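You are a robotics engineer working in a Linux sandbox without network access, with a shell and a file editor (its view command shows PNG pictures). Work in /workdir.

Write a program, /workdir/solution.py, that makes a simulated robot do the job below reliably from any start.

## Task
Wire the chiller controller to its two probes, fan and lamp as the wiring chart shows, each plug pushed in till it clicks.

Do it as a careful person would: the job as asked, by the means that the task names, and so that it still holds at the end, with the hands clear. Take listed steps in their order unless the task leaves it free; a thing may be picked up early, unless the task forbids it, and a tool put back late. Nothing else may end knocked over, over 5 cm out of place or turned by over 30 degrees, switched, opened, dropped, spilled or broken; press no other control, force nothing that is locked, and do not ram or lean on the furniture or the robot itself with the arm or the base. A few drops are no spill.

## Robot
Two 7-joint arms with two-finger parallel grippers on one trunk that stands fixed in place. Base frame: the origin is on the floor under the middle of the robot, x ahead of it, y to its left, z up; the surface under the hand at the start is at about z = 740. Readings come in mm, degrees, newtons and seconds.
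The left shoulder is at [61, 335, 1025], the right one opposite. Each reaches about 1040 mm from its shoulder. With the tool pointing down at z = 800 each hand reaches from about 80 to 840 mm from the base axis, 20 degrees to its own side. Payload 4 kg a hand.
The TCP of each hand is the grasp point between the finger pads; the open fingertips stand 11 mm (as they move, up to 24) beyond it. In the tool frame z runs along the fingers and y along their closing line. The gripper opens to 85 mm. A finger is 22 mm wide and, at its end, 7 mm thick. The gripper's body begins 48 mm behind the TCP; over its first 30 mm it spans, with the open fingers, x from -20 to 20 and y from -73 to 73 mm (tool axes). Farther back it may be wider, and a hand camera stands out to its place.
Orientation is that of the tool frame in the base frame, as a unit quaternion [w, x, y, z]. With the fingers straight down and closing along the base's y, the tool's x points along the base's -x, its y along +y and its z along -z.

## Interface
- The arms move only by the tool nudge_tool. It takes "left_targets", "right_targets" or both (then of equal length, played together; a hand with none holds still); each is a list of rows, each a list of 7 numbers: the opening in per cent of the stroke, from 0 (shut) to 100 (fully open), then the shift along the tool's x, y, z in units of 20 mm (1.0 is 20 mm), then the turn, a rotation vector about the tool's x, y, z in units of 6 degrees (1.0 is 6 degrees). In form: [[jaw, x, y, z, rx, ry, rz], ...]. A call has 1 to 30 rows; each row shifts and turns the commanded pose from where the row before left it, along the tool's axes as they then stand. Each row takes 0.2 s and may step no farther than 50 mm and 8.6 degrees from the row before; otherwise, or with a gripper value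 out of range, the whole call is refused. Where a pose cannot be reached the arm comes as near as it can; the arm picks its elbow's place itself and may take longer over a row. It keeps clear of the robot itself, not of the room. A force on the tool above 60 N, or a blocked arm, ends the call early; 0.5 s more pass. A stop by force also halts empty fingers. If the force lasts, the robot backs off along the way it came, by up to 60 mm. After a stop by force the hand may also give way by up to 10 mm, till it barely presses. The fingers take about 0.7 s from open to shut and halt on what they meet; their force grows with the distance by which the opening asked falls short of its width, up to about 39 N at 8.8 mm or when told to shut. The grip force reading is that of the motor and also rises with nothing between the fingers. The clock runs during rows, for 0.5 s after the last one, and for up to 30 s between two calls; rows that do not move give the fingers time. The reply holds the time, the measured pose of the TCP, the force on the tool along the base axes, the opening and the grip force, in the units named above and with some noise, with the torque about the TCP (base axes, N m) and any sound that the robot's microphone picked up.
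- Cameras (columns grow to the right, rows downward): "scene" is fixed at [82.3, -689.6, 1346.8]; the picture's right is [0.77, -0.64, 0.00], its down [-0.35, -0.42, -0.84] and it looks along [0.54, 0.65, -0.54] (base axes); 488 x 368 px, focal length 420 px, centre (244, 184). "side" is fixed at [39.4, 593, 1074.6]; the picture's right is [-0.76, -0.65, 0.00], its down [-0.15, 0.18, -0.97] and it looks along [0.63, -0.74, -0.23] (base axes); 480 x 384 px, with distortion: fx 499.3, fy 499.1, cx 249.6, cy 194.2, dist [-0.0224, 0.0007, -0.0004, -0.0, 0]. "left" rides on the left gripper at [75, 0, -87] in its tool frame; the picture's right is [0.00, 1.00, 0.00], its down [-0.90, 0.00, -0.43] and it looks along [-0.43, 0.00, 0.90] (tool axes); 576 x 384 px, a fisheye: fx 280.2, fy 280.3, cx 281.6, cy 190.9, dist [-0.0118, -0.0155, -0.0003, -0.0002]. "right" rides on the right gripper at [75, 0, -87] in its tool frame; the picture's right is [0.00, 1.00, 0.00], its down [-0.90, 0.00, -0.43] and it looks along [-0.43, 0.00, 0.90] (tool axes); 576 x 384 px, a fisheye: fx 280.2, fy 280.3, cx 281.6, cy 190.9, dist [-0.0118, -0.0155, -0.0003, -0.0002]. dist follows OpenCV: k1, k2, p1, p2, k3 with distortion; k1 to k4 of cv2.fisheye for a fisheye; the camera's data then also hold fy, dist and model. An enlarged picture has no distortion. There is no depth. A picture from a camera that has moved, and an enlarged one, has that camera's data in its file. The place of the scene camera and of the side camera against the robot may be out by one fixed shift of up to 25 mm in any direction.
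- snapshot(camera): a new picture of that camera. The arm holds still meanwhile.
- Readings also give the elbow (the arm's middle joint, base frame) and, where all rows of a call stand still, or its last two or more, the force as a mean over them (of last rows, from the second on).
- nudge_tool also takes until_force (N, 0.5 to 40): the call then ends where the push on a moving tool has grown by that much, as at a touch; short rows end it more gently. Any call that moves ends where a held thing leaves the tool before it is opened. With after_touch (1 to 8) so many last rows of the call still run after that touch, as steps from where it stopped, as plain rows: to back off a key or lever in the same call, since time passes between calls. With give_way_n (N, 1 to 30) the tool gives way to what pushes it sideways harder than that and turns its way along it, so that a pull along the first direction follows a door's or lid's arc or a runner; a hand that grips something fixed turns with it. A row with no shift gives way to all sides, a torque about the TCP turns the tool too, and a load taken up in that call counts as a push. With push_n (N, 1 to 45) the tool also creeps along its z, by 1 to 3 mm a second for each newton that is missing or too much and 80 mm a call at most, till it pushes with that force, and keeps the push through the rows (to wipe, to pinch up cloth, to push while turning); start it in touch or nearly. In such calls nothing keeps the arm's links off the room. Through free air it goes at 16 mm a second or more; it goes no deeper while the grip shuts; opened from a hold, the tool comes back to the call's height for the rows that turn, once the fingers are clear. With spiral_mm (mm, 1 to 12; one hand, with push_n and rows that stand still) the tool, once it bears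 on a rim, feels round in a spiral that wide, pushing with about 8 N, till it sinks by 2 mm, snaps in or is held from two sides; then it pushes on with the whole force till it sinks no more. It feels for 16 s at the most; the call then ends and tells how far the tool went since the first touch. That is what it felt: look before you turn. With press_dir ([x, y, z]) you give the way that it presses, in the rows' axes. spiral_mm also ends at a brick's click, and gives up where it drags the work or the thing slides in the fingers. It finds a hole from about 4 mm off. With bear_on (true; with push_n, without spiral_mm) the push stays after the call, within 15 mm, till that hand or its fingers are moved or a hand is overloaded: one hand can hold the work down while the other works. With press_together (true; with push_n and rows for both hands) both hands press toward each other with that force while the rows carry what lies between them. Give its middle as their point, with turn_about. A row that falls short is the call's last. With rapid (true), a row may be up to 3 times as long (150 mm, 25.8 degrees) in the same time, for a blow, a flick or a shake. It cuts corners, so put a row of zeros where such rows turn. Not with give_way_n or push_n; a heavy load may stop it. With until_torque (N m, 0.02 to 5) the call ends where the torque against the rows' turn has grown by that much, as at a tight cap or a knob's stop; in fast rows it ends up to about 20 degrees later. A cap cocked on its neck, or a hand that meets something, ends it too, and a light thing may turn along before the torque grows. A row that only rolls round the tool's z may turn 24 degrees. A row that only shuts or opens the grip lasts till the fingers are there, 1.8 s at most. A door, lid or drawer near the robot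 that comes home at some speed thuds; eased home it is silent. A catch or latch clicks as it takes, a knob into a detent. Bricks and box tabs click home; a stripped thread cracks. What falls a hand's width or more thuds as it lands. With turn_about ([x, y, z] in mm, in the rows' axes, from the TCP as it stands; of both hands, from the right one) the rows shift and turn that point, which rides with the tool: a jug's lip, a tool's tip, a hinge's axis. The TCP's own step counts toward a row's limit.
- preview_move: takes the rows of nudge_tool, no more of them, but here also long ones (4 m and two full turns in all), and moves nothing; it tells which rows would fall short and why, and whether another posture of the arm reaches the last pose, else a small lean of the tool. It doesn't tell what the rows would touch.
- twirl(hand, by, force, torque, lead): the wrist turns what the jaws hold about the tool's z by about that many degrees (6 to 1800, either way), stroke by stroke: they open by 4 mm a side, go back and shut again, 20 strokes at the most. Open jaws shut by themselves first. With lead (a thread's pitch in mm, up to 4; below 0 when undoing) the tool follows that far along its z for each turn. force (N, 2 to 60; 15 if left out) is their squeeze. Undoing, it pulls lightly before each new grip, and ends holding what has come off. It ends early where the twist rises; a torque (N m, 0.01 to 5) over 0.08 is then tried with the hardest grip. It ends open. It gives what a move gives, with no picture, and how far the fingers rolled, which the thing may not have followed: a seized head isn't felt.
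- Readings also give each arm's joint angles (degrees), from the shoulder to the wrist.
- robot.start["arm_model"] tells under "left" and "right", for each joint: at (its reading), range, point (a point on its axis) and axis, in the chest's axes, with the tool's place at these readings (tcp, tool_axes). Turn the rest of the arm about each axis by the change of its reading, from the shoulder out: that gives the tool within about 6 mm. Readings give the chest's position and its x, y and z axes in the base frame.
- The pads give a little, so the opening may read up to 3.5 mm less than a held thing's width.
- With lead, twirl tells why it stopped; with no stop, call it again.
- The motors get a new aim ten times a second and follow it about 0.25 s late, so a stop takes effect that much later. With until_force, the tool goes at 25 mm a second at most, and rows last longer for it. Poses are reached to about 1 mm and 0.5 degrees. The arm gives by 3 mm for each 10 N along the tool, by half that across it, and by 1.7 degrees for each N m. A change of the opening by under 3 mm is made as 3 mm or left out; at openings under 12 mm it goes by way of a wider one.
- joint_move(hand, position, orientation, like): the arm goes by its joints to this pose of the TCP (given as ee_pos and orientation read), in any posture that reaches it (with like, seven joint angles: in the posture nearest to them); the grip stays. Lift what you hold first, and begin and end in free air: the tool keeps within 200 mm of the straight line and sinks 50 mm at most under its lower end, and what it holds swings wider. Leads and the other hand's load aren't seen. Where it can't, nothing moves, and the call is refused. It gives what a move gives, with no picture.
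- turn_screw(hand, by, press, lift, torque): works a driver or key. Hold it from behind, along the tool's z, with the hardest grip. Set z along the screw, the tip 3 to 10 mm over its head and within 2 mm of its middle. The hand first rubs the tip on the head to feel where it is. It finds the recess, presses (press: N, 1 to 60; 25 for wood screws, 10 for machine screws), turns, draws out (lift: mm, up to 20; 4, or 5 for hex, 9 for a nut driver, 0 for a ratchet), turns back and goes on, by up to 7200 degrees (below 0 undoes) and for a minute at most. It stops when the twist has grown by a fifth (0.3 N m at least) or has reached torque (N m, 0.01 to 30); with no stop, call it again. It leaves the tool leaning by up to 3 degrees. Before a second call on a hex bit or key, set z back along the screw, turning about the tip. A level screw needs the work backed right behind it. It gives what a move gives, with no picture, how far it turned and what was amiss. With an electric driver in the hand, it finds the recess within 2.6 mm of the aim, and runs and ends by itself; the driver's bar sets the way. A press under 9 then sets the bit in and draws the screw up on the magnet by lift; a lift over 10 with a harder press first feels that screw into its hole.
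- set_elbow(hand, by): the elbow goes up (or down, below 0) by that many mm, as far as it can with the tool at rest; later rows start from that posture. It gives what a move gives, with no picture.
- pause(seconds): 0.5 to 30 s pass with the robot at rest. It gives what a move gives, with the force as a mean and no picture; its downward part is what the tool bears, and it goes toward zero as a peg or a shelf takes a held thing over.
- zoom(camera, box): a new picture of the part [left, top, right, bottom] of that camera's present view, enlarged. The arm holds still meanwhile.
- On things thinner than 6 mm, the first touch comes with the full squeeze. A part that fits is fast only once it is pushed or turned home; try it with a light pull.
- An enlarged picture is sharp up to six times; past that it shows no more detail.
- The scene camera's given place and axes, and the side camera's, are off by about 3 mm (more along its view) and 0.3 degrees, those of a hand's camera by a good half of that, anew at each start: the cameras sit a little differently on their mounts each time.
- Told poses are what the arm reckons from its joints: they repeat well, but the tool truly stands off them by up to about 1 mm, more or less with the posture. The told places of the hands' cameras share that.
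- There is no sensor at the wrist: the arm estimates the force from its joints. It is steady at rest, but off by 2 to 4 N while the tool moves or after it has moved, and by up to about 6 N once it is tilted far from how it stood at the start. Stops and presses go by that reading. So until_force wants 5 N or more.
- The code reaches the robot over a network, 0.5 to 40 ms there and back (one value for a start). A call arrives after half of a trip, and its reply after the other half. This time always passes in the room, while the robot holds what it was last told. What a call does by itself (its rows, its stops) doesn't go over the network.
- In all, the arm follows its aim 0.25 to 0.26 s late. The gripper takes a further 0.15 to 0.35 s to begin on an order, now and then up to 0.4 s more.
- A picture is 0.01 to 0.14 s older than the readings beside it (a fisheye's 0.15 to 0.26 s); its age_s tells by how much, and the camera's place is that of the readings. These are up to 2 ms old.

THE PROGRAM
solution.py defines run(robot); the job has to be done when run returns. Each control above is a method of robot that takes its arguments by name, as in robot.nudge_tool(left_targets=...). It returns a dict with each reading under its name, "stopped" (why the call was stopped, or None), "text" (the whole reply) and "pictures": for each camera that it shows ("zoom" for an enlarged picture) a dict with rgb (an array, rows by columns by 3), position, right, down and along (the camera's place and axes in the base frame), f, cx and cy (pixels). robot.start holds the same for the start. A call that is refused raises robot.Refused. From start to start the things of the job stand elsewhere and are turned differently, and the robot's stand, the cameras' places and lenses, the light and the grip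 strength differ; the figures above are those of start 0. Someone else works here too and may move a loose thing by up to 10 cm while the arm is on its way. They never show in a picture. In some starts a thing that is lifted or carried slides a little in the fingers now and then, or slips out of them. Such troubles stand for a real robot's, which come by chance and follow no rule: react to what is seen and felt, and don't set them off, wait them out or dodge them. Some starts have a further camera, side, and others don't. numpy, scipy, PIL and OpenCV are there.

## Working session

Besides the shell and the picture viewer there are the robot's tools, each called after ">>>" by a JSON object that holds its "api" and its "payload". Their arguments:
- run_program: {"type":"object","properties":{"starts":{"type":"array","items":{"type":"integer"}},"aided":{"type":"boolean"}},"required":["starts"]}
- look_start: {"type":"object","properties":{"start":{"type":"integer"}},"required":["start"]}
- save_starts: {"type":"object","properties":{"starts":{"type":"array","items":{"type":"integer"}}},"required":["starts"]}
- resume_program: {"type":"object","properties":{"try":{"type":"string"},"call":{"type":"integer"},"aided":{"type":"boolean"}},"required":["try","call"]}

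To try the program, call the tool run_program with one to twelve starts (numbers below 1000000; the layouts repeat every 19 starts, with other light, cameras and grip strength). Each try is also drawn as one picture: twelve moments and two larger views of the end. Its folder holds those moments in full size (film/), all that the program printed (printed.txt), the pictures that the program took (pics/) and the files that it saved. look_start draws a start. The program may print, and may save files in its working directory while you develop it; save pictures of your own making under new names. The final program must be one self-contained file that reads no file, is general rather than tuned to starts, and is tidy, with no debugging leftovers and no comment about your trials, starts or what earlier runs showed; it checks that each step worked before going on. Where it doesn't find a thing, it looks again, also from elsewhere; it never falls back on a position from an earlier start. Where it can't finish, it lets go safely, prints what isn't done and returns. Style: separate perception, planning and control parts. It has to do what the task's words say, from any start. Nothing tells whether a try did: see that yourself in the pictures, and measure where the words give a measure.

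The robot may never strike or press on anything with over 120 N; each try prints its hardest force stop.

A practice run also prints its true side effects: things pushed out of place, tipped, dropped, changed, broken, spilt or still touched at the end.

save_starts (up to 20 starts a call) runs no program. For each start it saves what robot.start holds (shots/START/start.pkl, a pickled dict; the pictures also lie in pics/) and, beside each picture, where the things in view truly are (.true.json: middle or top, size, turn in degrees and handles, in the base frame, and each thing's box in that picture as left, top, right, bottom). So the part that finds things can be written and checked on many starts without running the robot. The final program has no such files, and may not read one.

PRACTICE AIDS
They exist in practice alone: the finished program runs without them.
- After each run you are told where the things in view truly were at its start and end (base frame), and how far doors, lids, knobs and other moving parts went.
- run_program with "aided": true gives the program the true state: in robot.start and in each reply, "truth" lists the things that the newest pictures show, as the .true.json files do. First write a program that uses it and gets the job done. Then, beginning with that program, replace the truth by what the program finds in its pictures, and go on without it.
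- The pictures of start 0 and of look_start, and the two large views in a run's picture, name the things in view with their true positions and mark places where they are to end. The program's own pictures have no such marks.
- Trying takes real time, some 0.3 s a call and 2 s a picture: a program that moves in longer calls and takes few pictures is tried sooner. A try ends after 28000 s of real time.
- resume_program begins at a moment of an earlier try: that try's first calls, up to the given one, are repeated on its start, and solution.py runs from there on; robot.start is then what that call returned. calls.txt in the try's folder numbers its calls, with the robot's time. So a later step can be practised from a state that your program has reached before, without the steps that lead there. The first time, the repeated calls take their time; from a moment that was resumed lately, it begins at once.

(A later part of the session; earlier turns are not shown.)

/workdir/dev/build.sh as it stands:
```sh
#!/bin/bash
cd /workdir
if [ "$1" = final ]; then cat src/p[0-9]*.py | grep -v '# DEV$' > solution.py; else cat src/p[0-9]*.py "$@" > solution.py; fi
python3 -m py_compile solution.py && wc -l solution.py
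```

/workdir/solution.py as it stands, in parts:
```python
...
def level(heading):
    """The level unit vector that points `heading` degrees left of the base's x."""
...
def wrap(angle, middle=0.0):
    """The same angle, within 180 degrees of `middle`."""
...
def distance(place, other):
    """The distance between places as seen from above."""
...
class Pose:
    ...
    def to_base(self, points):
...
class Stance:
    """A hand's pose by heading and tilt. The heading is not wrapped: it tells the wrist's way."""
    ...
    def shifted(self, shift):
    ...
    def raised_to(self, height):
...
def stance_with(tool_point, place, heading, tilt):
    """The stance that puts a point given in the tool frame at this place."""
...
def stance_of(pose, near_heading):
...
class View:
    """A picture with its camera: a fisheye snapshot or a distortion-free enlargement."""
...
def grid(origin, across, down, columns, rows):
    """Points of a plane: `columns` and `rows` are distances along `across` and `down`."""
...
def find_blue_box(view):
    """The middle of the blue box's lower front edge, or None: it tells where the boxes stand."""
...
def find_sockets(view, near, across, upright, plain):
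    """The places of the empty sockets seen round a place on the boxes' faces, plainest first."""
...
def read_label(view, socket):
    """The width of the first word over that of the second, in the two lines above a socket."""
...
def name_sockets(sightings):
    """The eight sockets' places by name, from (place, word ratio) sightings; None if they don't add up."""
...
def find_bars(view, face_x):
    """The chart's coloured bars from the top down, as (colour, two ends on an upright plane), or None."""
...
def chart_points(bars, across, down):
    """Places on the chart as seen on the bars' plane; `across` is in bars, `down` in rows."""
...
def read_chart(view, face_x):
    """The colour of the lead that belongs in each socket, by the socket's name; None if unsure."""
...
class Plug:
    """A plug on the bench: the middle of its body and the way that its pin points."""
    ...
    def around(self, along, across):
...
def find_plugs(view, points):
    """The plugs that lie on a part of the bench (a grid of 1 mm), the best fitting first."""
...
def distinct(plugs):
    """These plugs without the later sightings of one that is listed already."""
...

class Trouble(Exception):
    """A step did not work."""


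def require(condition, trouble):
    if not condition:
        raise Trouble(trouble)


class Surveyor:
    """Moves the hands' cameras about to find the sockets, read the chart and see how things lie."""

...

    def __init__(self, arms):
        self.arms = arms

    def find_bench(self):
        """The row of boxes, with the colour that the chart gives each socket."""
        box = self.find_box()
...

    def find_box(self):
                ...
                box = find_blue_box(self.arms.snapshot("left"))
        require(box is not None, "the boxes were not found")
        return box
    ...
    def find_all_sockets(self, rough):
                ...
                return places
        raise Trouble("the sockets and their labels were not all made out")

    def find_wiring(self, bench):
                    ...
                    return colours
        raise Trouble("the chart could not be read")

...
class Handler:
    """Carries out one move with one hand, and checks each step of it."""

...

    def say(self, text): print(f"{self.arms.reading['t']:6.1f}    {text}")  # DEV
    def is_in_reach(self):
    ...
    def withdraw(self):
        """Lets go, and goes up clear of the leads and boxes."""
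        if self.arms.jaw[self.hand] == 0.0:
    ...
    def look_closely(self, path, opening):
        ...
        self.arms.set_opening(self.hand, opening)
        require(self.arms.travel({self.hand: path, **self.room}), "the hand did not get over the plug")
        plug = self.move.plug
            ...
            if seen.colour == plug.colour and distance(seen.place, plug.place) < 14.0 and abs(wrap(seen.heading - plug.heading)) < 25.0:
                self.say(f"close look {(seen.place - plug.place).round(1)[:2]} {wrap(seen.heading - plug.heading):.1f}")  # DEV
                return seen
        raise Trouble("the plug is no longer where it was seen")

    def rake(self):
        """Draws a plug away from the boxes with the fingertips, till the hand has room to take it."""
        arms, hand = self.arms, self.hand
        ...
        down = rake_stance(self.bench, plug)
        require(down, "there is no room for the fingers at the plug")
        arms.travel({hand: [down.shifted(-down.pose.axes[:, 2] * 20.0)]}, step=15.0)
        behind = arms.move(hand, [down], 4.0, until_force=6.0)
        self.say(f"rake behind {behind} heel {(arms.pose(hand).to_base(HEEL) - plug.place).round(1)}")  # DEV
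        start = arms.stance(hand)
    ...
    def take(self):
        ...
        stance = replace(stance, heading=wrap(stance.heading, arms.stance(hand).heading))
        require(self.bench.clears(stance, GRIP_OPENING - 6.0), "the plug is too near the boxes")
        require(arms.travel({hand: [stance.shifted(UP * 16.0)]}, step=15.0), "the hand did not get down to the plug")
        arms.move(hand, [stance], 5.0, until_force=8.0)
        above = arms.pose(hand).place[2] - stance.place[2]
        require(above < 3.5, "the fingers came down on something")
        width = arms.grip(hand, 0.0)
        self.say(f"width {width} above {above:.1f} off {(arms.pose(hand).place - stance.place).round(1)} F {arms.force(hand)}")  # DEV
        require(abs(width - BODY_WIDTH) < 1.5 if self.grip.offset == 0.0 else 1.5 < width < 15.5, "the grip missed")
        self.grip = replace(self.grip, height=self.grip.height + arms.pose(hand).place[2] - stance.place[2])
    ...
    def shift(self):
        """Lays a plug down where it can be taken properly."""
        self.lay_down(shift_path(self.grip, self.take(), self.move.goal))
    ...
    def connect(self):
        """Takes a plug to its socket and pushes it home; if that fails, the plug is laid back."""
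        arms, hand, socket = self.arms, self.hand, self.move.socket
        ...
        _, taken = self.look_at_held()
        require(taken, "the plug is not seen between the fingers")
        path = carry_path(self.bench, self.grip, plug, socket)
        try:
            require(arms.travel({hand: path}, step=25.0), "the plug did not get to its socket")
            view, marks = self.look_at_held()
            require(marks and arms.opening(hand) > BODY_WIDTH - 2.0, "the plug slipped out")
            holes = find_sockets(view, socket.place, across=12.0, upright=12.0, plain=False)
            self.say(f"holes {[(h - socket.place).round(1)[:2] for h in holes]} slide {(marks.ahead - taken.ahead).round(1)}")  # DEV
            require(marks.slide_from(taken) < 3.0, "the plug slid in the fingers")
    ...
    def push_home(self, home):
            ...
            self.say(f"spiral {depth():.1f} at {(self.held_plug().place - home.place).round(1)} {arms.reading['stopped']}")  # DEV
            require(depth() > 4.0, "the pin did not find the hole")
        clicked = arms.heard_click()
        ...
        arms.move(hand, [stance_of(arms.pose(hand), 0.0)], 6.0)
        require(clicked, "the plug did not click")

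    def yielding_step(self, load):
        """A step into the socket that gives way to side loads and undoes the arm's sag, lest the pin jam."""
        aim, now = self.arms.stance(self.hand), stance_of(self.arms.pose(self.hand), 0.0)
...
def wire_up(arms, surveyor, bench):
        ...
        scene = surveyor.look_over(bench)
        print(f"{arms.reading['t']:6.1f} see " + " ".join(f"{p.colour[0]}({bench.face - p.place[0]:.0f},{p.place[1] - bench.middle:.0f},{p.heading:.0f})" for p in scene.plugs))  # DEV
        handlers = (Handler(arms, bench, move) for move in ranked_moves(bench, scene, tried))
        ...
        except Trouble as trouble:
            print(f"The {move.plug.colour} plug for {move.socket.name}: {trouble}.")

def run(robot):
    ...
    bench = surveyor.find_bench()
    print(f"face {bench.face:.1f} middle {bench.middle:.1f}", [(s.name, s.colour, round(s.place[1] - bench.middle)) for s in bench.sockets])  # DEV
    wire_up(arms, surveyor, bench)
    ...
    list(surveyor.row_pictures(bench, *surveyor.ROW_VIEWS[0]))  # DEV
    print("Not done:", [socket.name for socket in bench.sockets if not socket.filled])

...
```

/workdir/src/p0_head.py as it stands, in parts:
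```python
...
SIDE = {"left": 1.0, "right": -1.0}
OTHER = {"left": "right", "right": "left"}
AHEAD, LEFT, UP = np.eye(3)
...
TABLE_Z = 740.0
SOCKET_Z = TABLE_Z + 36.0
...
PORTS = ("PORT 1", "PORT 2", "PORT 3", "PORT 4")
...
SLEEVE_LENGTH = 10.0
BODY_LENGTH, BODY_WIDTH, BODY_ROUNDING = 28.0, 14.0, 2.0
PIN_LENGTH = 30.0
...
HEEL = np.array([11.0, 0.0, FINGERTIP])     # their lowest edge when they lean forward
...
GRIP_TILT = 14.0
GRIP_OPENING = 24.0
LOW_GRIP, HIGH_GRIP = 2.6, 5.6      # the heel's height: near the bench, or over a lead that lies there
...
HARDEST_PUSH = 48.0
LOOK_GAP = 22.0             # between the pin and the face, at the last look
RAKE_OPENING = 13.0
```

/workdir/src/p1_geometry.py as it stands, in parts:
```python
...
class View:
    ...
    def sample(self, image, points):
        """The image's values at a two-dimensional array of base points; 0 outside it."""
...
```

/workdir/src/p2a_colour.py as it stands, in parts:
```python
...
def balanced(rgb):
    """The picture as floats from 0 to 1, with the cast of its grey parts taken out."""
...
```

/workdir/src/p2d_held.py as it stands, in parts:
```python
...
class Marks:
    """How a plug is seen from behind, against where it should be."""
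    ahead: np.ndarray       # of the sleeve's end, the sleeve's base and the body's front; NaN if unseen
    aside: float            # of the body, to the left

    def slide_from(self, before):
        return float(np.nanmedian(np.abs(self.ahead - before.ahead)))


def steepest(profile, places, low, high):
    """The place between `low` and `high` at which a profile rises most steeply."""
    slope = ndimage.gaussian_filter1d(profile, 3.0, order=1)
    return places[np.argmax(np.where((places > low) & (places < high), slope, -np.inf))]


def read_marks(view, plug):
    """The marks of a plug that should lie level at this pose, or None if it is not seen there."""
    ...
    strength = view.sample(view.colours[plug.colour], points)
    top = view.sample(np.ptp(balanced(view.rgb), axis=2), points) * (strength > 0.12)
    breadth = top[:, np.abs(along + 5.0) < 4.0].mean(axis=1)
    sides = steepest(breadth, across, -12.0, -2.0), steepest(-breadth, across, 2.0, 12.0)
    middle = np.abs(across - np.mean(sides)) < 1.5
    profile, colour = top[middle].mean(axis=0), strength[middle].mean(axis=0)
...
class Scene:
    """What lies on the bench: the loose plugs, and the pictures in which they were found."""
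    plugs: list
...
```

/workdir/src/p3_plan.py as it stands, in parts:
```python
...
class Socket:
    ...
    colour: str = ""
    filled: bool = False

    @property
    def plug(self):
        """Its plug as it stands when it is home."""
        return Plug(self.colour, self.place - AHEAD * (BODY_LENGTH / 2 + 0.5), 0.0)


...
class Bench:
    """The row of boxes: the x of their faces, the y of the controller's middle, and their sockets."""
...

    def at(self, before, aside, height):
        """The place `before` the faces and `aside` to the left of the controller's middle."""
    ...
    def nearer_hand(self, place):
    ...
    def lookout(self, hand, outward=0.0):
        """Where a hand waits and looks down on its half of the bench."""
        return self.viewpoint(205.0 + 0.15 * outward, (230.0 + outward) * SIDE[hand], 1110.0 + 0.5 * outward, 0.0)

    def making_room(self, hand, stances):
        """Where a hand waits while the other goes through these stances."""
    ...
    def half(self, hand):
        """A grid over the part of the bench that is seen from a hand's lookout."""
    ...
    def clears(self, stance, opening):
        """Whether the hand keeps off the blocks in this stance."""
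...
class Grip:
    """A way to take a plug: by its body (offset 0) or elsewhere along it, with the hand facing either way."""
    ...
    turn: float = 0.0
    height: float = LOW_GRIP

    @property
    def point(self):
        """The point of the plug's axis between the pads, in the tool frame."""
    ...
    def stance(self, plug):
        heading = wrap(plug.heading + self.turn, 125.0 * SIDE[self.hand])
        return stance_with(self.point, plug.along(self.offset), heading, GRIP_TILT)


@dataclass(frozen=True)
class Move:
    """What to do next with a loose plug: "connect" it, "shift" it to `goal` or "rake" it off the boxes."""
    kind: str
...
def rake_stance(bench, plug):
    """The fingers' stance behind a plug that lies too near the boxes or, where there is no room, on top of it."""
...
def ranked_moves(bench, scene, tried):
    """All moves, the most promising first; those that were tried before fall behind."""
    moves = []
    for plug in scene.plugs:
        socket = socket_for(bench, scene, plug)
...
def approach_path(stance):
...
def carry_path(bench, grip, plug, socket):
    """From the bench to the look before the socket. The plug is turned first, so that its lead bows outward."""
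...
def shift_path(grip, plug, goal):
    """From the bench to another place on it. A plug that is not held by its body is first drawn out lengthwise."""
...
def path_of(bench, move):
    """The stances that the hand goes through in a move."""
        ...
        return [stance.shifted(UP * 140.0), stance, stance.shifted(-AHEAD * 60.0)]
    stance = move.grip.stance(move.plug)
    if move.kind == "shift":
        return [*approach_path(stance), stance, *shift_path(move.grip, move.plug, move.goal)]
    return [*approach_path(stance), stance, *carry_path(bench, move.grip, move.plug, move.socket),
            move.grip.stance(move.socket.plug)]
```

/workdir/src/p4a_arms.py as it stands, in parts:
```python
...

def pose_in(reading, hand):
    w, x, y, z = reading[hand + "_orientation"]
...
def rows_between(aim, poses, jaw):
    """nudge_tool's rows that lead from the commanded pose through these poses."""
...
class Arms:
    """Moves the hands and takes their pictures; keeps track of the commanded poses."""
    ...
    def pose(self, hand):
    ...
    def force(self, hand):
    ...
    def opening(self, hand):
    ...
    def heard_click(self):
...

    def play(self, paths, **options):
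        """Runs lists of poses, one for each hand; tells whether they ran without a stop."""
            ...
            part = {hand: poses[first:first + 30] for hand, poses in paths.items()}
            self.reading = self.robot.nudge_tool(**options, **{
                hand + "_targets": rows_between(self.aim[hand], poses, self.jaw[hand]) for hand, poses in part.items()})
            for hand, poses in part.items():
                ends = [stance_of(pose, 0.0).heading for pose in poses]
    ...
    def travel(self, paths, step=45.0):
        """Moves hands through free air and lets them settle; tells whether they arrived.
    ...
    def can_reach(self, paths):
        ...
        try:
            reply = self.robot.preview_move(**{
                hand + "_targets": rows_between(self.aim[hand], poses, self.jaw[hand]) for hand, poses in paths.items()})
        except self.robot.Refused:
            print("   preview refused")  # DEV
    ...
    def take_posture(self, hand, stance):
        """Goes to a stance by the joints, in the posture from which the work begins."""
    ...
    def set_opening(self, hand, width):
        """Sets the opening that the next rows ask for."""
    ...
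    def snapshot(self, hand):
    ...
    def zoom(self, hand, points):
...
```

```bash
cd /workdir && python3 - <<'E'
s=open('src/p2d_held.py').read()
old=s[s.index("    top = view.sample(np.ptp"):s.index("    middle = np.abs")]
new='''    top = view.sample(np.ptp(balanced(view.rgb), axis=2), points) * (strength > 0.2)
    breadth = top[:, np.abs(along + 5.0) < 4.0].mean(axis=1)
    labels, _ = ndimage.label(breadth > 0.5 * np.median(breadth[np.abs(across) < 4.0]))
    sides = across[labels == labels[len(across) // 2]][[0, -1]]
'''
s=s.replace(old,new)
open('src/p2d_held.py','w').write(s)
E
python3 tmp/t1.py | cut -c1-130
```

```text
013_start0 52 yel l 2.6 (array([-0. , -0.2, -0.8]), -1.2, np.float64(-0.8))   old [ 0.  -0.8 -0.8] -0.3
013_start0 85 yel r 5.6 (array([-1.5, -1.4, -1.8]), -1.7, np.float64(-0.3))   old [-1.9 -4.  -2.4] -1.5
013_start0 117 red r 2.6 (array([0. , 0.3, 0. ]), -1.9, np.float64(0.0))   old [ 0.2 -0.3  0.2] -1.5
013_start0 147 red l 5.6 (array([-0.9, -1. , -1.8]), -0.3, np.float64(-0.9))   old [-0.6 -1.6 -1.4] -0.5
013_start0 177 gre l 2.6 (array([-0.8, -0.7, -1.8]), -0.3, np.float64(-1.0))   old [-0.2 -1.  -1.2] -0.1
013_start0 206 gre r 5.6 (array([-0.7, -0.2, -0.6]), -1.7, np.float64(0.1))   old None None
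013_start0 226 blu l 2.6 (array([-0.4, -0.9, -1.8]), -0.5, np.float64(-1.4))   old [-0.2 -1.9  nan] -0.1
013_start0 255 blu r 5.6 (array([-1.6, -0.5,  3.2]), -1.9, np.float64(4.8))   old [-2.3 -3.4  2.4] -1.8
013_start0 284 gre r 5.6 (array([-0.7, -0.4, -0.6]), -2.1, np.float64(0.1))   old [-0.9 -2.6 -0.8] -1.5
013_start5 39 red l 2.6 (array([-1. , -1.3, -2.6]), 0.2, np.float64(-1.6))   old [-0.4 -1.2 -2. ] 0.2
013_start5 69 red r 2.6 (array([-0.6, -0.5, -1. ]), 0.2, np.float64(-0.4))   old [-0.9 -1.9 -1.8] -0.2
013_start5 100 blu r 2.6 (array([-2.4, -2.5, -3.6]), 0.6, np.float64(-1.2))   old [-2.6 -3.7 -3.8] -0.4
013_start5 131 blu l 2.6 (array([-1.2, -1.5, -3. ]), 0.7, np.float64(-1.8))   old [-0.4 -1.4  nan] 0.2
013_start5 160 yel r 2.6 (array([-1. , -1.4, -2.6]), -0.3, np.float64(-1.6))   old [-0.4 -1.8 -2. ] -0.2
013_start5 189 yel l 2.6 (array([-1. , -0.9, -2.4]), 0.3, np.float64(-1.4))   old [-0.6 -1.1 -1.8] -0.0
013_start5 221 gre l 2.6 (array([-0.8, -1.1, -2.8]), -0.9, np.float64(-2.0))   old [-0.4 -1.3 -2.2] 0.1
013_start5 251 gre r 2.6 (array([ 0.4,  0.3, -0.2]), 0.4, np.float64(-0.6))   old [-0.5 -1.5 -1.4] -0.1
013_start9 26 red l 2.6 (array([1. , 1.4, 2.8]), -0.3, np.float64(1.8))   old [1.  1.  2.8] -0.3
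013_start9 55 red r 2.6 (array([-0.6, -1.1, -2.2]), 0.7, np.float64(-1.6))   old [-0.4 -1.5 -2.2] -0.2
013_start9 98 blu l 2.6 (array([-1.6, -1.2, -0.4]), 0.7, np.float64(1.2))   old [-1.6 -1.9  nan] -0.1
013_start9 127 blu r 2.6 (array([-1.2, -1.3, -2.6]), 0.7, np.float64(-1.4))   old [-0.8 -1.5 -2.4] -0.1
013_start9 158 yel r 2.6 (array([-1.4, -1.9, -3.4]), 0.4, np.float64(-2.0))   old [-0.1 -1.  -1.8] -0.0
013_start9 187 yel l 2.6 (array([-0.2,  0.4,  1.6]), -0.3, np.float64(1.8))   old [-0.6 -0.7  1.4] -0.2
013_start9 214 gre l 2.6 (array([0.2, 0.8, 1.8]), 0.3, np.float64(1.6))   old [ 0.  -0.1  1.4] -0.1
013_start9 241 gre r 2.6 (array([-0.6, -0.5, -2.2]), 0.3, np.float64(-1.6))   old [1.1 1.2 0.2] -0.6
```

```bash
cd /workdir && python3 - <<'E'
def sub(f, old, new, count=1):
    s=open(f).read(); assert s.count(old)>=1, (f, old); open(f,'w').write(s.replace(old,new) if count==0 else s.replace(old,new,count))

# --- perception
sub('src/p2d_held.py','''    ahead: np.ndarray       # of the sleeve's end, the sleeve's base and the body's front; NaN if unseen
    aside: float            # of the body, to the left

    def slide_from(self, before):
        return float(np.nanmedian(np.abs(self.ahead - before.ahead)))
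''','''    ahead: np.ndarray       # of the sleeve's end, the sleeve's base and the body's front
    aside: float            # of the body, to the left

    @property
    def pitch(self):
        """How far the pin points up, where that is plain: a raised end of the plug seems farther ahead."""
        stretch = self.ahead[2] - self.ahead[0] + 0.5
        return float(np.degrees(stretch / (BODY_LENGTH + SLEEVE_LENGTH + 4.0))) if abs(stretch) > 2.8 else 0.0

    def slide_from(self, before):
        return float(np.median(np.abs(self.ahead - before.ahead)))
''')

# --- planning
sub('src/p3_plan.py','''    filled: bool = False

    @property
    def plug(self):
        """Its plug as it stands when it is home."""
        return Plug(self.colour, self.place - AHEAD * (BODY_LENGTH / 2 + 0.5), 0.0)
''','''    gap: float = None       # how far its plug stands out from home; None while it is empty

    @property
    def filled(self):
        return self.gap is not None

    def plug(self, gap=0.0):
        """Its plug as it stands that far out from home."""
        return Plug(self.colour, self.place - AHEAD * (BODY_LENGTH / 2 + gap), 0.0)
''')
sub('src/p3_plan.py','''    def at(self, before, aside, height):''','''    @property
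    def unfinished(self):
        return [socket for socket in self.sockets if socket.gap != 0.0]

    def at(self, before, aside, height):''')
sub('src/p3_plan.py','''    height: float = LOW_GRIP

''','''    height: float = LOW_GRIP
    pitch: float = 0.0      # of the plug in the fingers, pin up

''')
sub('src/p3_plan.py','''heading, GRIP_TILT)


@dataclass(frozen=True)
class Move:
    """What to do next with a loose plug: "connect" it, "shift" it to `goal` or "rake" it off the boxes."""''','''heading, GRIP_TILT - self.pitch)

    def as_seen(self, marks):
        """This grip with the plug where its marks show it. A pitched plug has lain on one edge of its body."""
        return replace(self, offset=-min(marks.ahead[1:]), pitch=marks.pitch,
                       height=self.height - BODY_LENGTH / 2 * np.radians(abs(marks.pitch)))


@dataclass(frozen=True)
class Move:
    """What to do next with a plug: "connect" it, "shift" it to `goal`, "rake" it off the boxes or "press" it home."""''')
sub('src/p3_plan.py','''    moves = []
    for plug in scene.plugs:''','''    presses = [Move("press", socket.plug(socket.gap), socket, Grip(bench.nearer_hand(socket.place)))
               for socket in bench.unfinished if socket.filled]
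    moves = [(2.0 * tried[move.key], move) for move in presses if tried[move.key] < 3]
    for plug in scene.plugs:''')
sub('src/p3_plan.py','''    stance = move.grip.stance(move.plug)
    if move.kind == "shift":
        return [*approach_path(stance), stance, *shift_path(move.grip, move.plug, move.goal)]
    return [*approach_path(stance), stance, *carry_path(bench, move.grip, move.plug, move.socket),
            move.grip.stance(move.socket.plug)]''','''    stance = move.grip.stance(move.plug)
    if move.kind == "shift":
        return [*approach_path(stance), stance, *shift_path(move.grip, move.plug, move.goal)]
    carry = carry_path(bench, move.grip, move.plug, move.socket) if move.kind == "connect" else []
    return [*approach_path(stance), stance, *carry, move.grip.stance(move.socket.plug())]''')
E
cat > src/p5_task.py <<'E'


class Surveyor:
    """Moves the hands' cameras about to find the sockets, read the chart and see how things lie."""

    # Viewpoints: how far before the faces, how far aside, the camera's height and the hand's tilt.
    ROW_VIEWS = ((290.0, 170.0, 1050.0, 25.0), (250.0, 140.0, 1010.0, 27.0), (310.0, 260.0, 1070.0, 25.0))
    CHART_VIEWS = ((150.0, 40.0, 1180.0, 38.0), (110.0, 120.0, 1160.0, 36.0), (130.0, -40.0, 1200.0, 36.0))
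    BENCH_VIEWS = (LOOKOUT, (230.0, 150.0, 1020.0, 0.0), (180.0, 330.0, 1030.0, -5.0), (270.0, 280.0, 1060.0, 5.0))
    SOCKET_VIEWS = ((200.0, 0.0, 970.0, GRIP_TILT), (150.0, 0.0, 1010.0, 5.0))

    def __init__(self, arms):
        self.arms = arms

    def find_bench(self):
        """The row of boxes, with the colour that the chart gives each socket."""
        box = self.find_box()
        rough = Bench(box[0] - 10.0, box[1] - 180.0)
        for hand in HANDS:
            self.arms.take_posture(hand, rough.lookout(hand))
        places = self.find_all_sockets(rough)
        bench = Bench(np.mean([place[0] for place in places.values()]), np.mean([places[port][1] for port in PORTS]))
        colours = self.find_wiring(bench)
        bench.sockets = [Socket(name, np.array([bench.face, place[1], SOCKET_Z]), colours[name])
                         for name, place in places.items()]
        return bench

    def find_box(self):
        box = find_blue_box(View(self.arms.robot.start["pictures"]["left"]))
        for place in ((400.0, 200.0), (300.0, 280.0), (500.0, 100.0)):
            if box is None:
                self.arms.travel({"left": [Stance(np.array([*place, 1130.0]), 0.0, 15.0)]})
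                box = find_blue_box(self.arms.snapshot("left"))
        require(box is not None, "the boxes were not found")
        return box

    def go_both(self, bench, before, aside, height, tilt):
        """Takes the hands to a viewpoint and to its mirror image."""
        self.arms.travel({hand: [bench.viewpoint(before, aside * SIDE[hand], height, tilt)] for hand in HANDS})

    def go_alone(self, bench, hand, stance):
        self.arms.travel({hand: [stance], OTHER[hand]: [bench.making_room(OTHER[hand], [stance])]})

    def find_all_sockets(self, rough):
        earlier = []
        for before, aside, height, tilt in self.ROW_VIEWS:
            self.go_both(rough, before, aside, height, tilt)
            sightings = []
            for hand, offset in product(HANDS, (-110.0, 70.0)):
                middle = rough.at(0.0, (aside + offset) * SIDE[hand], SOCKET_Z)
                view = self.arms.zoom(hand, grid(middle, LEFT, UP, [-120.0, 120.0], [-15.0, 45.0]))
                sightings += [(place, read_label(view, place))
                              for place in find_sockets(view, middle, across=150.0, upright=36.0, plain=True)]
            earlier += sightings
            if places := name_sockets(sightings) or name_sockets(earlier):
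                return places
        raise Trouble("the sockets and their labels were not all made out")

    def find_wiring(self, bench):
        for viewpoint in self.CHART_VIEWS:
            self.go_alone(bench, "left", bench.viewpoint(*viewpoint))
            view = self.arms.snapshot("left")
            if bars := find_bars(view, bench.face):
                view = self.arms.zoom("left", chart_points(bars, [-0.2, 2.0], [-0.8, 3.5]))
                if colours := read_chart(view, bench.face):
                    return colours
        raise Trouble("the chart could not be read")

    def scenes(self, bench):
        """The loose plugs, as seen from one pair of viewpoints after another."""
        seated = [socket.plug(socket.gap) for socket in bench.sockets if socket.filled]
        for viewpoint in self.BENCH_VIEWS:
            self.go_both(bench, *viewpoint)
            views = [self.arms.snapshot(hand) for hand in HANDS]
            plugs = [(abs(plug.place[1] - view.place[1]), plug)
                     for hand, view in zip(HANDS, views) for plug in find_plugs(view, bench.half(hand))]
            plugs = distinct([plug for _, plug in sorted(plugs, key=lambda item: item[0])])
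            yield Scene([plug for plug in plugs if not any(
                plug.colour == other.colour and distance(plug.place, other.place) < 30.0 for other in seated)], views)

    def inspect(self, bench, socket):
        """Looks whether a socket is empty, or how far its plug stands out; where it is hidden, nothing changes."""
        hand, half_in = bench.nearer_hand(socket.place), 6.0
        for before, aside, height, tilt in self.SOCKET_VIEWS:
            self.go_alone(bench, hand, bench.viewpoint(before, socket.place[1] - bench.middle + aside, height, tilt))
            view = self.arms.zoom(hand, socket.plug().around([-70.0, 40.0], [-20.0, 20.0]))
            marks = read_marks(view, socket.plug(half_in))
            print(f"{self.arms.reading['t']:6.1f} inspect {socket.name} {marks and (half_in - marks.ahead).round(1)} {marks and round(marks.aside, 1)}")  # DEV
            if find_sockets(view, socket.place, across=12.0, upright=12.0, plain=True):
                socket.gap = None
                return
            if marks:
                gap = half_in - marks.ahead[:2].mean()
                socket.gap = 0.0 if socket.gap == 0.0 and gap < 7.0 else max(gap, 1.0)
                return


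class Handler:
    """Carries out one move with one hand, and checks each step of it."""

    def __init__(self, arms, bench, move):
        self.arms, self.bench, self.move = arms, bench, move
        self.hand, self.grip = move.grip.hand, move.grip
        self.room = {OTHER[self.hand]: [bench.making_room(OTHER[self.hand], path_of(bench, move))]}

    def say(self, text): print(f"{self.arms.reading['t']:6.1f}    {text}")  # DEV
    def is_in_reach(self):
        return self.arms.can_reach({self.hand: path_of(self.bench, self.move), **self.room})

    def run(self):
        try:
            {"connect": self.connect, "shift": self.shift, "rake": self.rake, "press": self.press}[self.move.kind]()
        finally:
            self.withdraw()

    def withdraw(self):
        """Lets go, and goes up clear of the leads and boxes."""
        if self.arms.jaw[self.hand] == 0.0:
            self.arms.grip(self.hand, GRIP_OPENING)
        stance = self.arms.stance(self.hand)
        clear = stance.shifted(-stance.pose.axes[:, 2] * 35.0)
        self.arms.travel({self.hand: [clear, clear.raised_to(max(clear.place[2], TABLE_Z + 200.0))]}, step=35.0)

    def approach(self, stance, opening):
        self.arms.set_opening(self.hand, opening)
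        require(self.arms.travel({self.hand: approach_path(stance), **self.room}), "the hand did not get over the plug")

    def look_closely(self):
        """Sees where the plug under the hand lies now."""
        plug = self.move.plug
        view = self.arms.snapshot(self.hand)
        for seen in find_plugs(view, plug.around(np.arange(-45.0, 45.0), np.arange(-35.0, 35.0))):
            turned = abs(wrap(seen.heading - plug.heading))
            if seen.colour == plug.colour and distance(seen.place, plug.place) < 14.0 and turned < 25.0:
                self.say(f"close look {(seen.place - plug.place).round(1)[:2]} {wrap(seen.heading - plug.heading):.1f}")  # DEV
                return seen
        raise Trouble("the plug is no longer where it was seen")

    def rake(self):
        """Draws a plug away from the boxes with the fingertips, till the hand has room to take it."""
        arms, hand = self.arms, self.hand
        self.approach(rake_stance(self.bench, self.move.plug).shifted(-AHEAD * 15.0), RAKE_OPENING)
        plug = self.look_closely()
        down = rake_stance(self.bench, plug)
        require(down, "there is no room for the fingers at the plug")
        arms.travel({hand: [down.shifted(-down.pose.axes[:, 2] * 20.0)]}, step=15.0)
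        behind = arms.move(hand, [down], 4.0, until_force=6.0)
        self.say(f"rake behind {behind} heel {(arms.pose(hand).to_base(HEEL) - plug.place).round(1)}")  # DEV
        start = arms.stance(hand)
        end = start.shifted(-AHEAD * max(plug.place[0] - self.bench.face + 84.0, 30.0))
        arms.move(hand, [start, start, end], 6.0, **({} if behind else {"push_n": 7.0}))
        arms.move(hand, [end.shifted([3.0, 0.0, 6.0])], 6.0)

    def take(self):
        """Takes the plug where it lies now; returns its pose on the bench."""
        self.approach(self.grip.stance(self.move.plug), GRIP_OPENING)
        plug = self.look_closely()
        require(self.bench.clears(self.grip.stance(plug), GRIP_OPENING - 6.0), "the plug is too near the boxes")
        self.grasp(plug)
        return plug

    def grasp(self, plug):
        arms, hand = self.arms, self.hand
        stance = self.grip.stance(plug)
        stance = replace(stance, heading=wrap(stance.heading, arms.stance(hand).heading))
        require(arms.travel({hand: [stance.shifted(UP * 16.0)]}, step=15.0), "the hand did not get down to the plug")
        arms.move(hand, [stance], 5.0, until_force=8.0)
        require(arms.pose(hand).place[2] - stance.place[2] < 3.5, "the fingers came down on something")
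        width = arms.grip(hand, 0.0)
        self.say(f"width {width} off {(arms.pose(hand).place - stance.place).round(1)} F {arms.force(hand)}")  # DEV
        require((BODY_WIDTH - 1.5 if self.grip.offset == 0.0 else 1.5) < width < BODY_WIDTH + 1.5, "the grip missed")
        self.grip = replace(self.grip, height=self.grip.height + arms.pose(hand).place[2] - stance.place[2])

    def shift(self):
        """Lays a plug down where it can be taken properly."""
        plug = self.take()
        self.lay_down(shift_path(self.grip, plug, self.move.goal))

    def lay_down(self, path):
        self.arms.travel({self.hand: path}, step=20.0)
        self.arms.move(self.hand, [path[-1].shifted(-UP * 7.0)], 4.0, until_force=6.0)

    def look_at_held(self, grip):
        """A picture of the plug in the fingers, and its marks against where this grip should have it."""
        plug = grip.held(self.arms.pose(self.hand), self.move.plug.colour)
        view = self.arms.zoom(self.hand, plug.around([-36.0, 90.0], [-15.0, 15.0]))
        marks = read_marks(view, plug)
        self.say(f"marks {marks and marks.ahead.round(1)} {marks and round(marks.aside, 1)} pitch {marks and round(marks.pitch, 1)} width {self.arms.opening(self.hand)}")  # DEV
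        return view, marks

    def connect(self):
        """Takes a plug to its socket and pushes it home; if that fails, the plug is laid back."""
        arms, hand, socket = self.arms, self.hand, self.move.socket
        plug = self.take()
        grip = self.grip
        _, taken = self.look_at_held(grip)
        require(taken, "the plug is not seen between the fingers")
        path = carry_path(self.bench, grip, plug, socket)
        try:
            require(arms.travel({hand: path}, step=25.0), "the plug did not get to its socket")
            view, marks = self.look_at_held(grip)
            require(marks and arms.opening(hand) > BODY_WIDTH - 2.0, "the plug slipped out")
            holes = find_sockets(view, socket.place, across=12.0, upright=12.0, plain=False)
            self.say(f"holes {[(h - socket.place).round(1)[:2] for h in holes]} slide {(marks.ahead - taken.ahead).round(1)}")  # DEV
            require(marks.slide_from(taken) < 3.0 and abs(marks.pitch) < 12.0, "the plug sits askew in the fingers")
            hole = socket.place + (holes[0] - socket.place) * [0.5, 1.0, 0.0] if holes else socket.place
            self.grip = grip.as_seen(marks)
            target = replace(socket, place=hole - LEFT * marks.aside)
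            require(self.push_home(target, self.enter(target)), "the plug did not click")
            socket.gap = 0.0
        except Trouble:
            arms.snapshot(hand)  # DEV
            if arms.opening(hand) > 2.0:
                stance = arms.stance(hand)
                arms.move(hand, [stance.shifted(AHEAD * min(path[-1].place[0] - stance.place[0], 0.0))], 6.0)
                self.lay_down([*path[-2:0:-1], grip.stance(plug).shifted(UP * 8.0)])
            raise

    def press(self):
        """Pushes home a plug that stands in its socket."""
        self.approach(self.grip.stance(self.move.plug), GRIP_OPENING)
        self.grasp(self.move.plug)
        socket = self.move.socket
        clicked = self.push_home(socket, self.arms.force(self.hand))
        require(clicked or self.depth(socket) > PIN_LENGTH - 3.0, "the plug did not go home")
        socket.gap = 0.0

    def depth(self, socket):
        """How far the held plug's pin is in a socket."""
        plug = self.grip.held(self.arms.pose(self.hand), socket.colour)
        return plug.place[0] - socket.plug(PIN_LENGTH).place[0]

    def enter(self, socket):
        """Brings the pin into the hole, feeling for it if need be; returns the force before the touch."""
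        arms, hand = self.arms, self.hand

        def at_depth(depth):
            return self.grip.stance(socket.plug(PIN_LENGTH - depth))

        arms.travel({hand: [at_depth(-5.0)]}, step=8.0)
        rest = arms.force(hand)
        arms.move(hand, [at_depth(8.0)], 3.0)
        self.say(f"entered {self.depth(socket):.1f} F {(arms.force(hand) - rest).round(1)}")  # DEV
        if self.depth(socket) < 5.0:
            arms.move(hand, [at_depth(self.depth(socket) - 1.5)], 4.0)
            arms.play({hand: [arms.aim[hand]] * 2}, push_n=10.0, spiral_mm=7.0,
                      press_dir=(AHEAD @ arms.aim[hand].axes).tolist())
            self.say(f"spiral {self.depth(socket):.1f} at {(self.grip.held(arms.pose(hand), '').place - socket.plug().place).round(1)} {arms.reading['stopped']}")  # DEV
            require(self.depth(socket) > 6.0, "the pin did not find the hole")
        return rest

    def push_home(self, socket, rest):
        """Pushes in short steps till the plug clicks; tells whether it did."""
        arms, hand = self.arms, self.hand
        clicked = arms.heard_click()
        log = []  # DEV
        for _ in range(25):
            load, depth = arms.force(hand) - rest, self.depth(socket)
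            log.append(f"{depth:.0f}:{-load[0]:.0f}")  # DEV
            if (clicked and depth > PIN_LENGTH - 5.0) or -load[0] > HARDEST_PUSH or depth > PIN_LENGTH + 8.0:
                break
            arms.move(hand, [self.yielding_step(load)], 10.0)
            clicked = clicked or arms.heard_click()
        self.say(f"clicked {clicked} at {(self.grip.held(arms.pose(hand), '').place - socket.plug().place).round(1)} " + " ".join(log))  # DEV
        arms.move(hand, [stance_of(arms.pose(hand), 0.0)], 6.0)
        return clicked or arms.heard_click()

    def yielding_step(self, load):
        """A step into the socket that gives way to side loads and undoes the arm's sag, lest the pin jam."""
        aim, now = self.arms.stance(self.hand), stance_of(self.arms.pose(self.hand), 0.0)
        place = aim.pose.to_base(self.grip.point) + [3.5, *np.clip(load[1:] * [0.28, 0.18], -2.0, 2.0)]
        sag = GRIP_TILT - self.grip.pitch - now.tilt
        return stance_with(self.grip.point, place, aim.heading - 0.7 * now.heading, aim.tilt + 0.7 * sag)


def next_handler(arms, surveyor, bench, tried):
    """The best move that is in reach, or None; where one look shows none, it looks from elsewhere."""
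    for scene in surveyor.scenes(bench):
        print(f"{arms.reading['t']:6.1f} see " + " ".join(f"{p.colour[0]}({bench.face - p.place[0]:.0f},{p.place[1] - bench.middle:.0f},{p.heading:.0f})" for p in scene.plugs))  # DEV
        for move in ranked_moves(bench, scene, tried):
            handler = Handler(arms, bench, move)
            if handler.is_in_reach():
                return handler
    return None


def wire_up(arms, surveyor, bench):
    """Makes move after move till all plugs are seen to be home or nothing more can be tried."""
    tried = Counter()
    for _ in range(36):
        handler = next_handler(arms, surveyor, bench, tried)
        if handler is None:
            return
        move = handler.move
        print(f"       == {move.kind} {move.plug.colour} {move.socket.name} {move.grip.hand} {move.grip.offset} {move.grip.turn} {move.grip.height} {move.goal or ''}")  # DEV
        tried[move.key] += 1
        try:
            handler.run()
        except Trouble as trouble:
            print(f"The {move.plug.colour} plug for {move.socket.name}: {trouble}.")
            surveyor.inspect(bench, move.socket)
        if not bench.unfinished:
            for socket in bench.sockets:
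                surveyor.inspect(bench, socket)
        if not bench.unfinished:
            return


def run(robot):
    arms = Arms(robot)
    surveyor = Surveyor(arms)
    bench = None
    try:
        bench = surveyor.find_bench()
        print(f"face {bench.face:.1f} middle {bench.middle:.1f}", [(s.name, s.colour, round(s.place[1] - bench.middle)) for s in bench.sockets])  # DEV
        wire_up(arms, surveyor, bench)
        surveyor.go_both(bench, *LOOKOUT)
    except Trouble as trouble:
        print(f"Stopped: {trouble}.")
    if bench is None:
        print("Not done: no lead is plugged in.")
    elif bench.unfinished:
        print("Not done:", ", ".join(f"the {socket.colour} plug for {socket.name}" for socket in bench.unfinished))
    else:
        print("Done: all eight plugs are home.")
E
python3 - <<'E'
def sub(f, old, new, count=1):
    s=open(f).read(); assert s.count(old)>=1, (f, old); open(f,'w').write(s.replace(old,new) if count==0 else s.replace(old,new,count))
import os; os.chdir('/workdir')
sub('src/p4a_arms.py','''def pose_in(reading''','''class Trouble(Exception):
    """A step did not work."""


def require(condition, trouble):
    if not condition:
        raise Trouble(trouble)


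def pose_in(reading''')
sub('src/p4a_arms.py','''            self.reading = self.robot.nudge_tool(**options, **{
                hand + "_targets": rows_between(self.aim[hand], poses, self.jaw[hand]) for hand, poses in part.items()})
''','''            try:
                self.reading = self.robot.nudge_tool(**self.targets(part), **options)
            except self.robot.Refused as refusal:
                raise Trouble(f"a move was refused ({refusal})") from refusal
''')
sub('src/p4a_arms.py','''    def play(self, paths''','''    def targets(self, paths):
        return {hand + "_targets": rows_between(self.aim[hand], poses, self.jaw[hand]) for hand, poses in paths.items()}

    def play(self, paths''')
sub('src/p4a_arms.py','''            reply = self.robot.preview_move(**{
                hand + "_targets": rows_between(self.aim[hand], poses, self.jaw[hand]) for hand, poses in paths.items()})
''','''            reply = self.robot.preview_move(**self.targets(paths))
''')
sub('src/p3_plan.py','''    def as_seen(self''','''    def held(self, pose, colour):
        """The plug that this grip holds while the hand has that pose."""
        heading = stance_of(pose, 0.0).heading - self.turn
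        return Plug(colour, pose.to_base(self.point) - level(heading) * self.offset, heading)

    def as_seen(self''')
sub('src/p3_plan.py','''        return self.viewpoint(205.0 + 0.15 * outward, (230.0 + outward) * SIDE[hand], 1110.0 + 0.5 * outward, 0.0)''',
'''        before, aside, height, tilt = LOOKOUT
        return self.viewpoint(before + 0.15 * outward, (aside + outward) * SIDE[hand], height + 0.5 * outward, tilt)''')
sub('src/p0_head.py','''RAKE_OPENING = 13.0
''','''RAKE_OPENING = 13.0

# Where a hand's camera waits: before the faces, aside from the controller's middle, height; the hand's tilt.
LOOKOUT = (205.0, 230.0, 1110.0, 0.0)
''')
E
cat > dev/quiet.py <<'E'


import builtins, pickle
def print(*a):
    with open('log.txt', 'a') as f: builtins.print(*a, file=f)
    if str(a[0]).startswith(('Not done', 'The ', 'Done', 'All ', 'Stopped')): builtins.print(*a)

def _recorded(name):
    f = globals()[name]
    def g(view, *a, **k):
        if name == 'read_marks': arg = (a[0].colour, a[0].place, a[0].heading)
        elif name == 'find_plugs': arg = (a[0][0, 0], a[0][0, 1], a[0][1, 0], a[0].shape)
        else: arg = (a, k)
        with open('rec.pkl', 'ab') as out: pickle.dump((name, view.place, view.axes, arg), out)
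        return f(view, *a, **k)
    globals()[name] = g
for _n in ('read_marks', 'find_plugs', 'find_sockets'): _recorded(_n)
E
cat >> dev/lib.py <<'E'
def recs(run, kind):
    """(picture number, args) of recorded perception calls"""
    out=[]; f=open(f'/workdir/runs/{run}/rec.pkl','rb')
    pics=[]
    for p in sorted(glob.glob(f'/workdir/runs/{run}/pics/*.json'),key=lambda p:int(p.split('/')[-1].split('_')[0])):
        if p.endswith('.true.json'): continue
        d=json.load(open(p)); pics.append((int(p.split('/')[-1].split('_')[0]),np.array(d['position']),np.array(d['along'])))
    last=0
    while True:
        try: name,place,axes,arg=pickle.load(f)
        except EOFError: break
        c=[n for n,p,a in pics if n>=last and n>0 and np.abs(p-place).max()<0.06 and np.abs(a-axes[2]).max()<0.002]
        if not c: continue
        n=c[0]; last=n
        if name!=kind: continue
        if name=='read_marks': arg=Plug(*arg)
        if name=='find_plugs':
            o,a,b,sh=arg; arg=grid(o,a-o,b-o,np.arange(sh[1]),np.arange(sh[0]))
        out.append((n,arg))
    return out
E
cat > dev/brief.sh <<'E'
#!/bin/bash
# brief.sh NNN : short digest of the logs of one run_program call
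for d in $(ls -d /workdir/runs/$1_start* | sort -V); do
  python3 - $d <<'P'
import sys,re
L=open(sys.argv[1]+'/log.txt').read().splitlines()
kinds=''.join(l.split()[1][0] for l in L if '== ' in l)
t=[l.split()[0] for l in L if re.match(r' *[\d.]+ ',l)][-1]
peak=[max(int(x.split(':')[1]) for x in l.split('] ')[-1].split()) for l in L if 'clicked' in l]
gaps=[re.findall(r'\[(.*)\]',l) for l in L if 'inspect' in l]
gaps=[round(sum(map(float,g[0].split()[:2]))/2,1) if g else None for g in gaps]
print(sys.argv[1].split('/')[-1],L[0][:26],kinds,'t',t,'peak',max(peak or [0]),'gaps',*gaps)
for l in L:
    odd=l.startswith(('The ','Not','Stopped')) or 'spiral' in l or 'missed' in l or 'preview' in l or 'holes []' in l or 'behind False' in l or ('pitch' in l and 'pitch 0.0' not in l)
    m=re.search(r'slide \[(.*)\]',l)
    if m and max(abs(float(x)) for x in m.group(1).split())>2: odd=True
    if odd: print('     ',l[:150])
P
done
E
chmod +x dev/brief.sh; dev/build.sh dev/quiet.py; python3 -m pyflakes solution.py 2>&1 | head
```

```text
1332 solution.py
python3.13: No module named pyflakes
```

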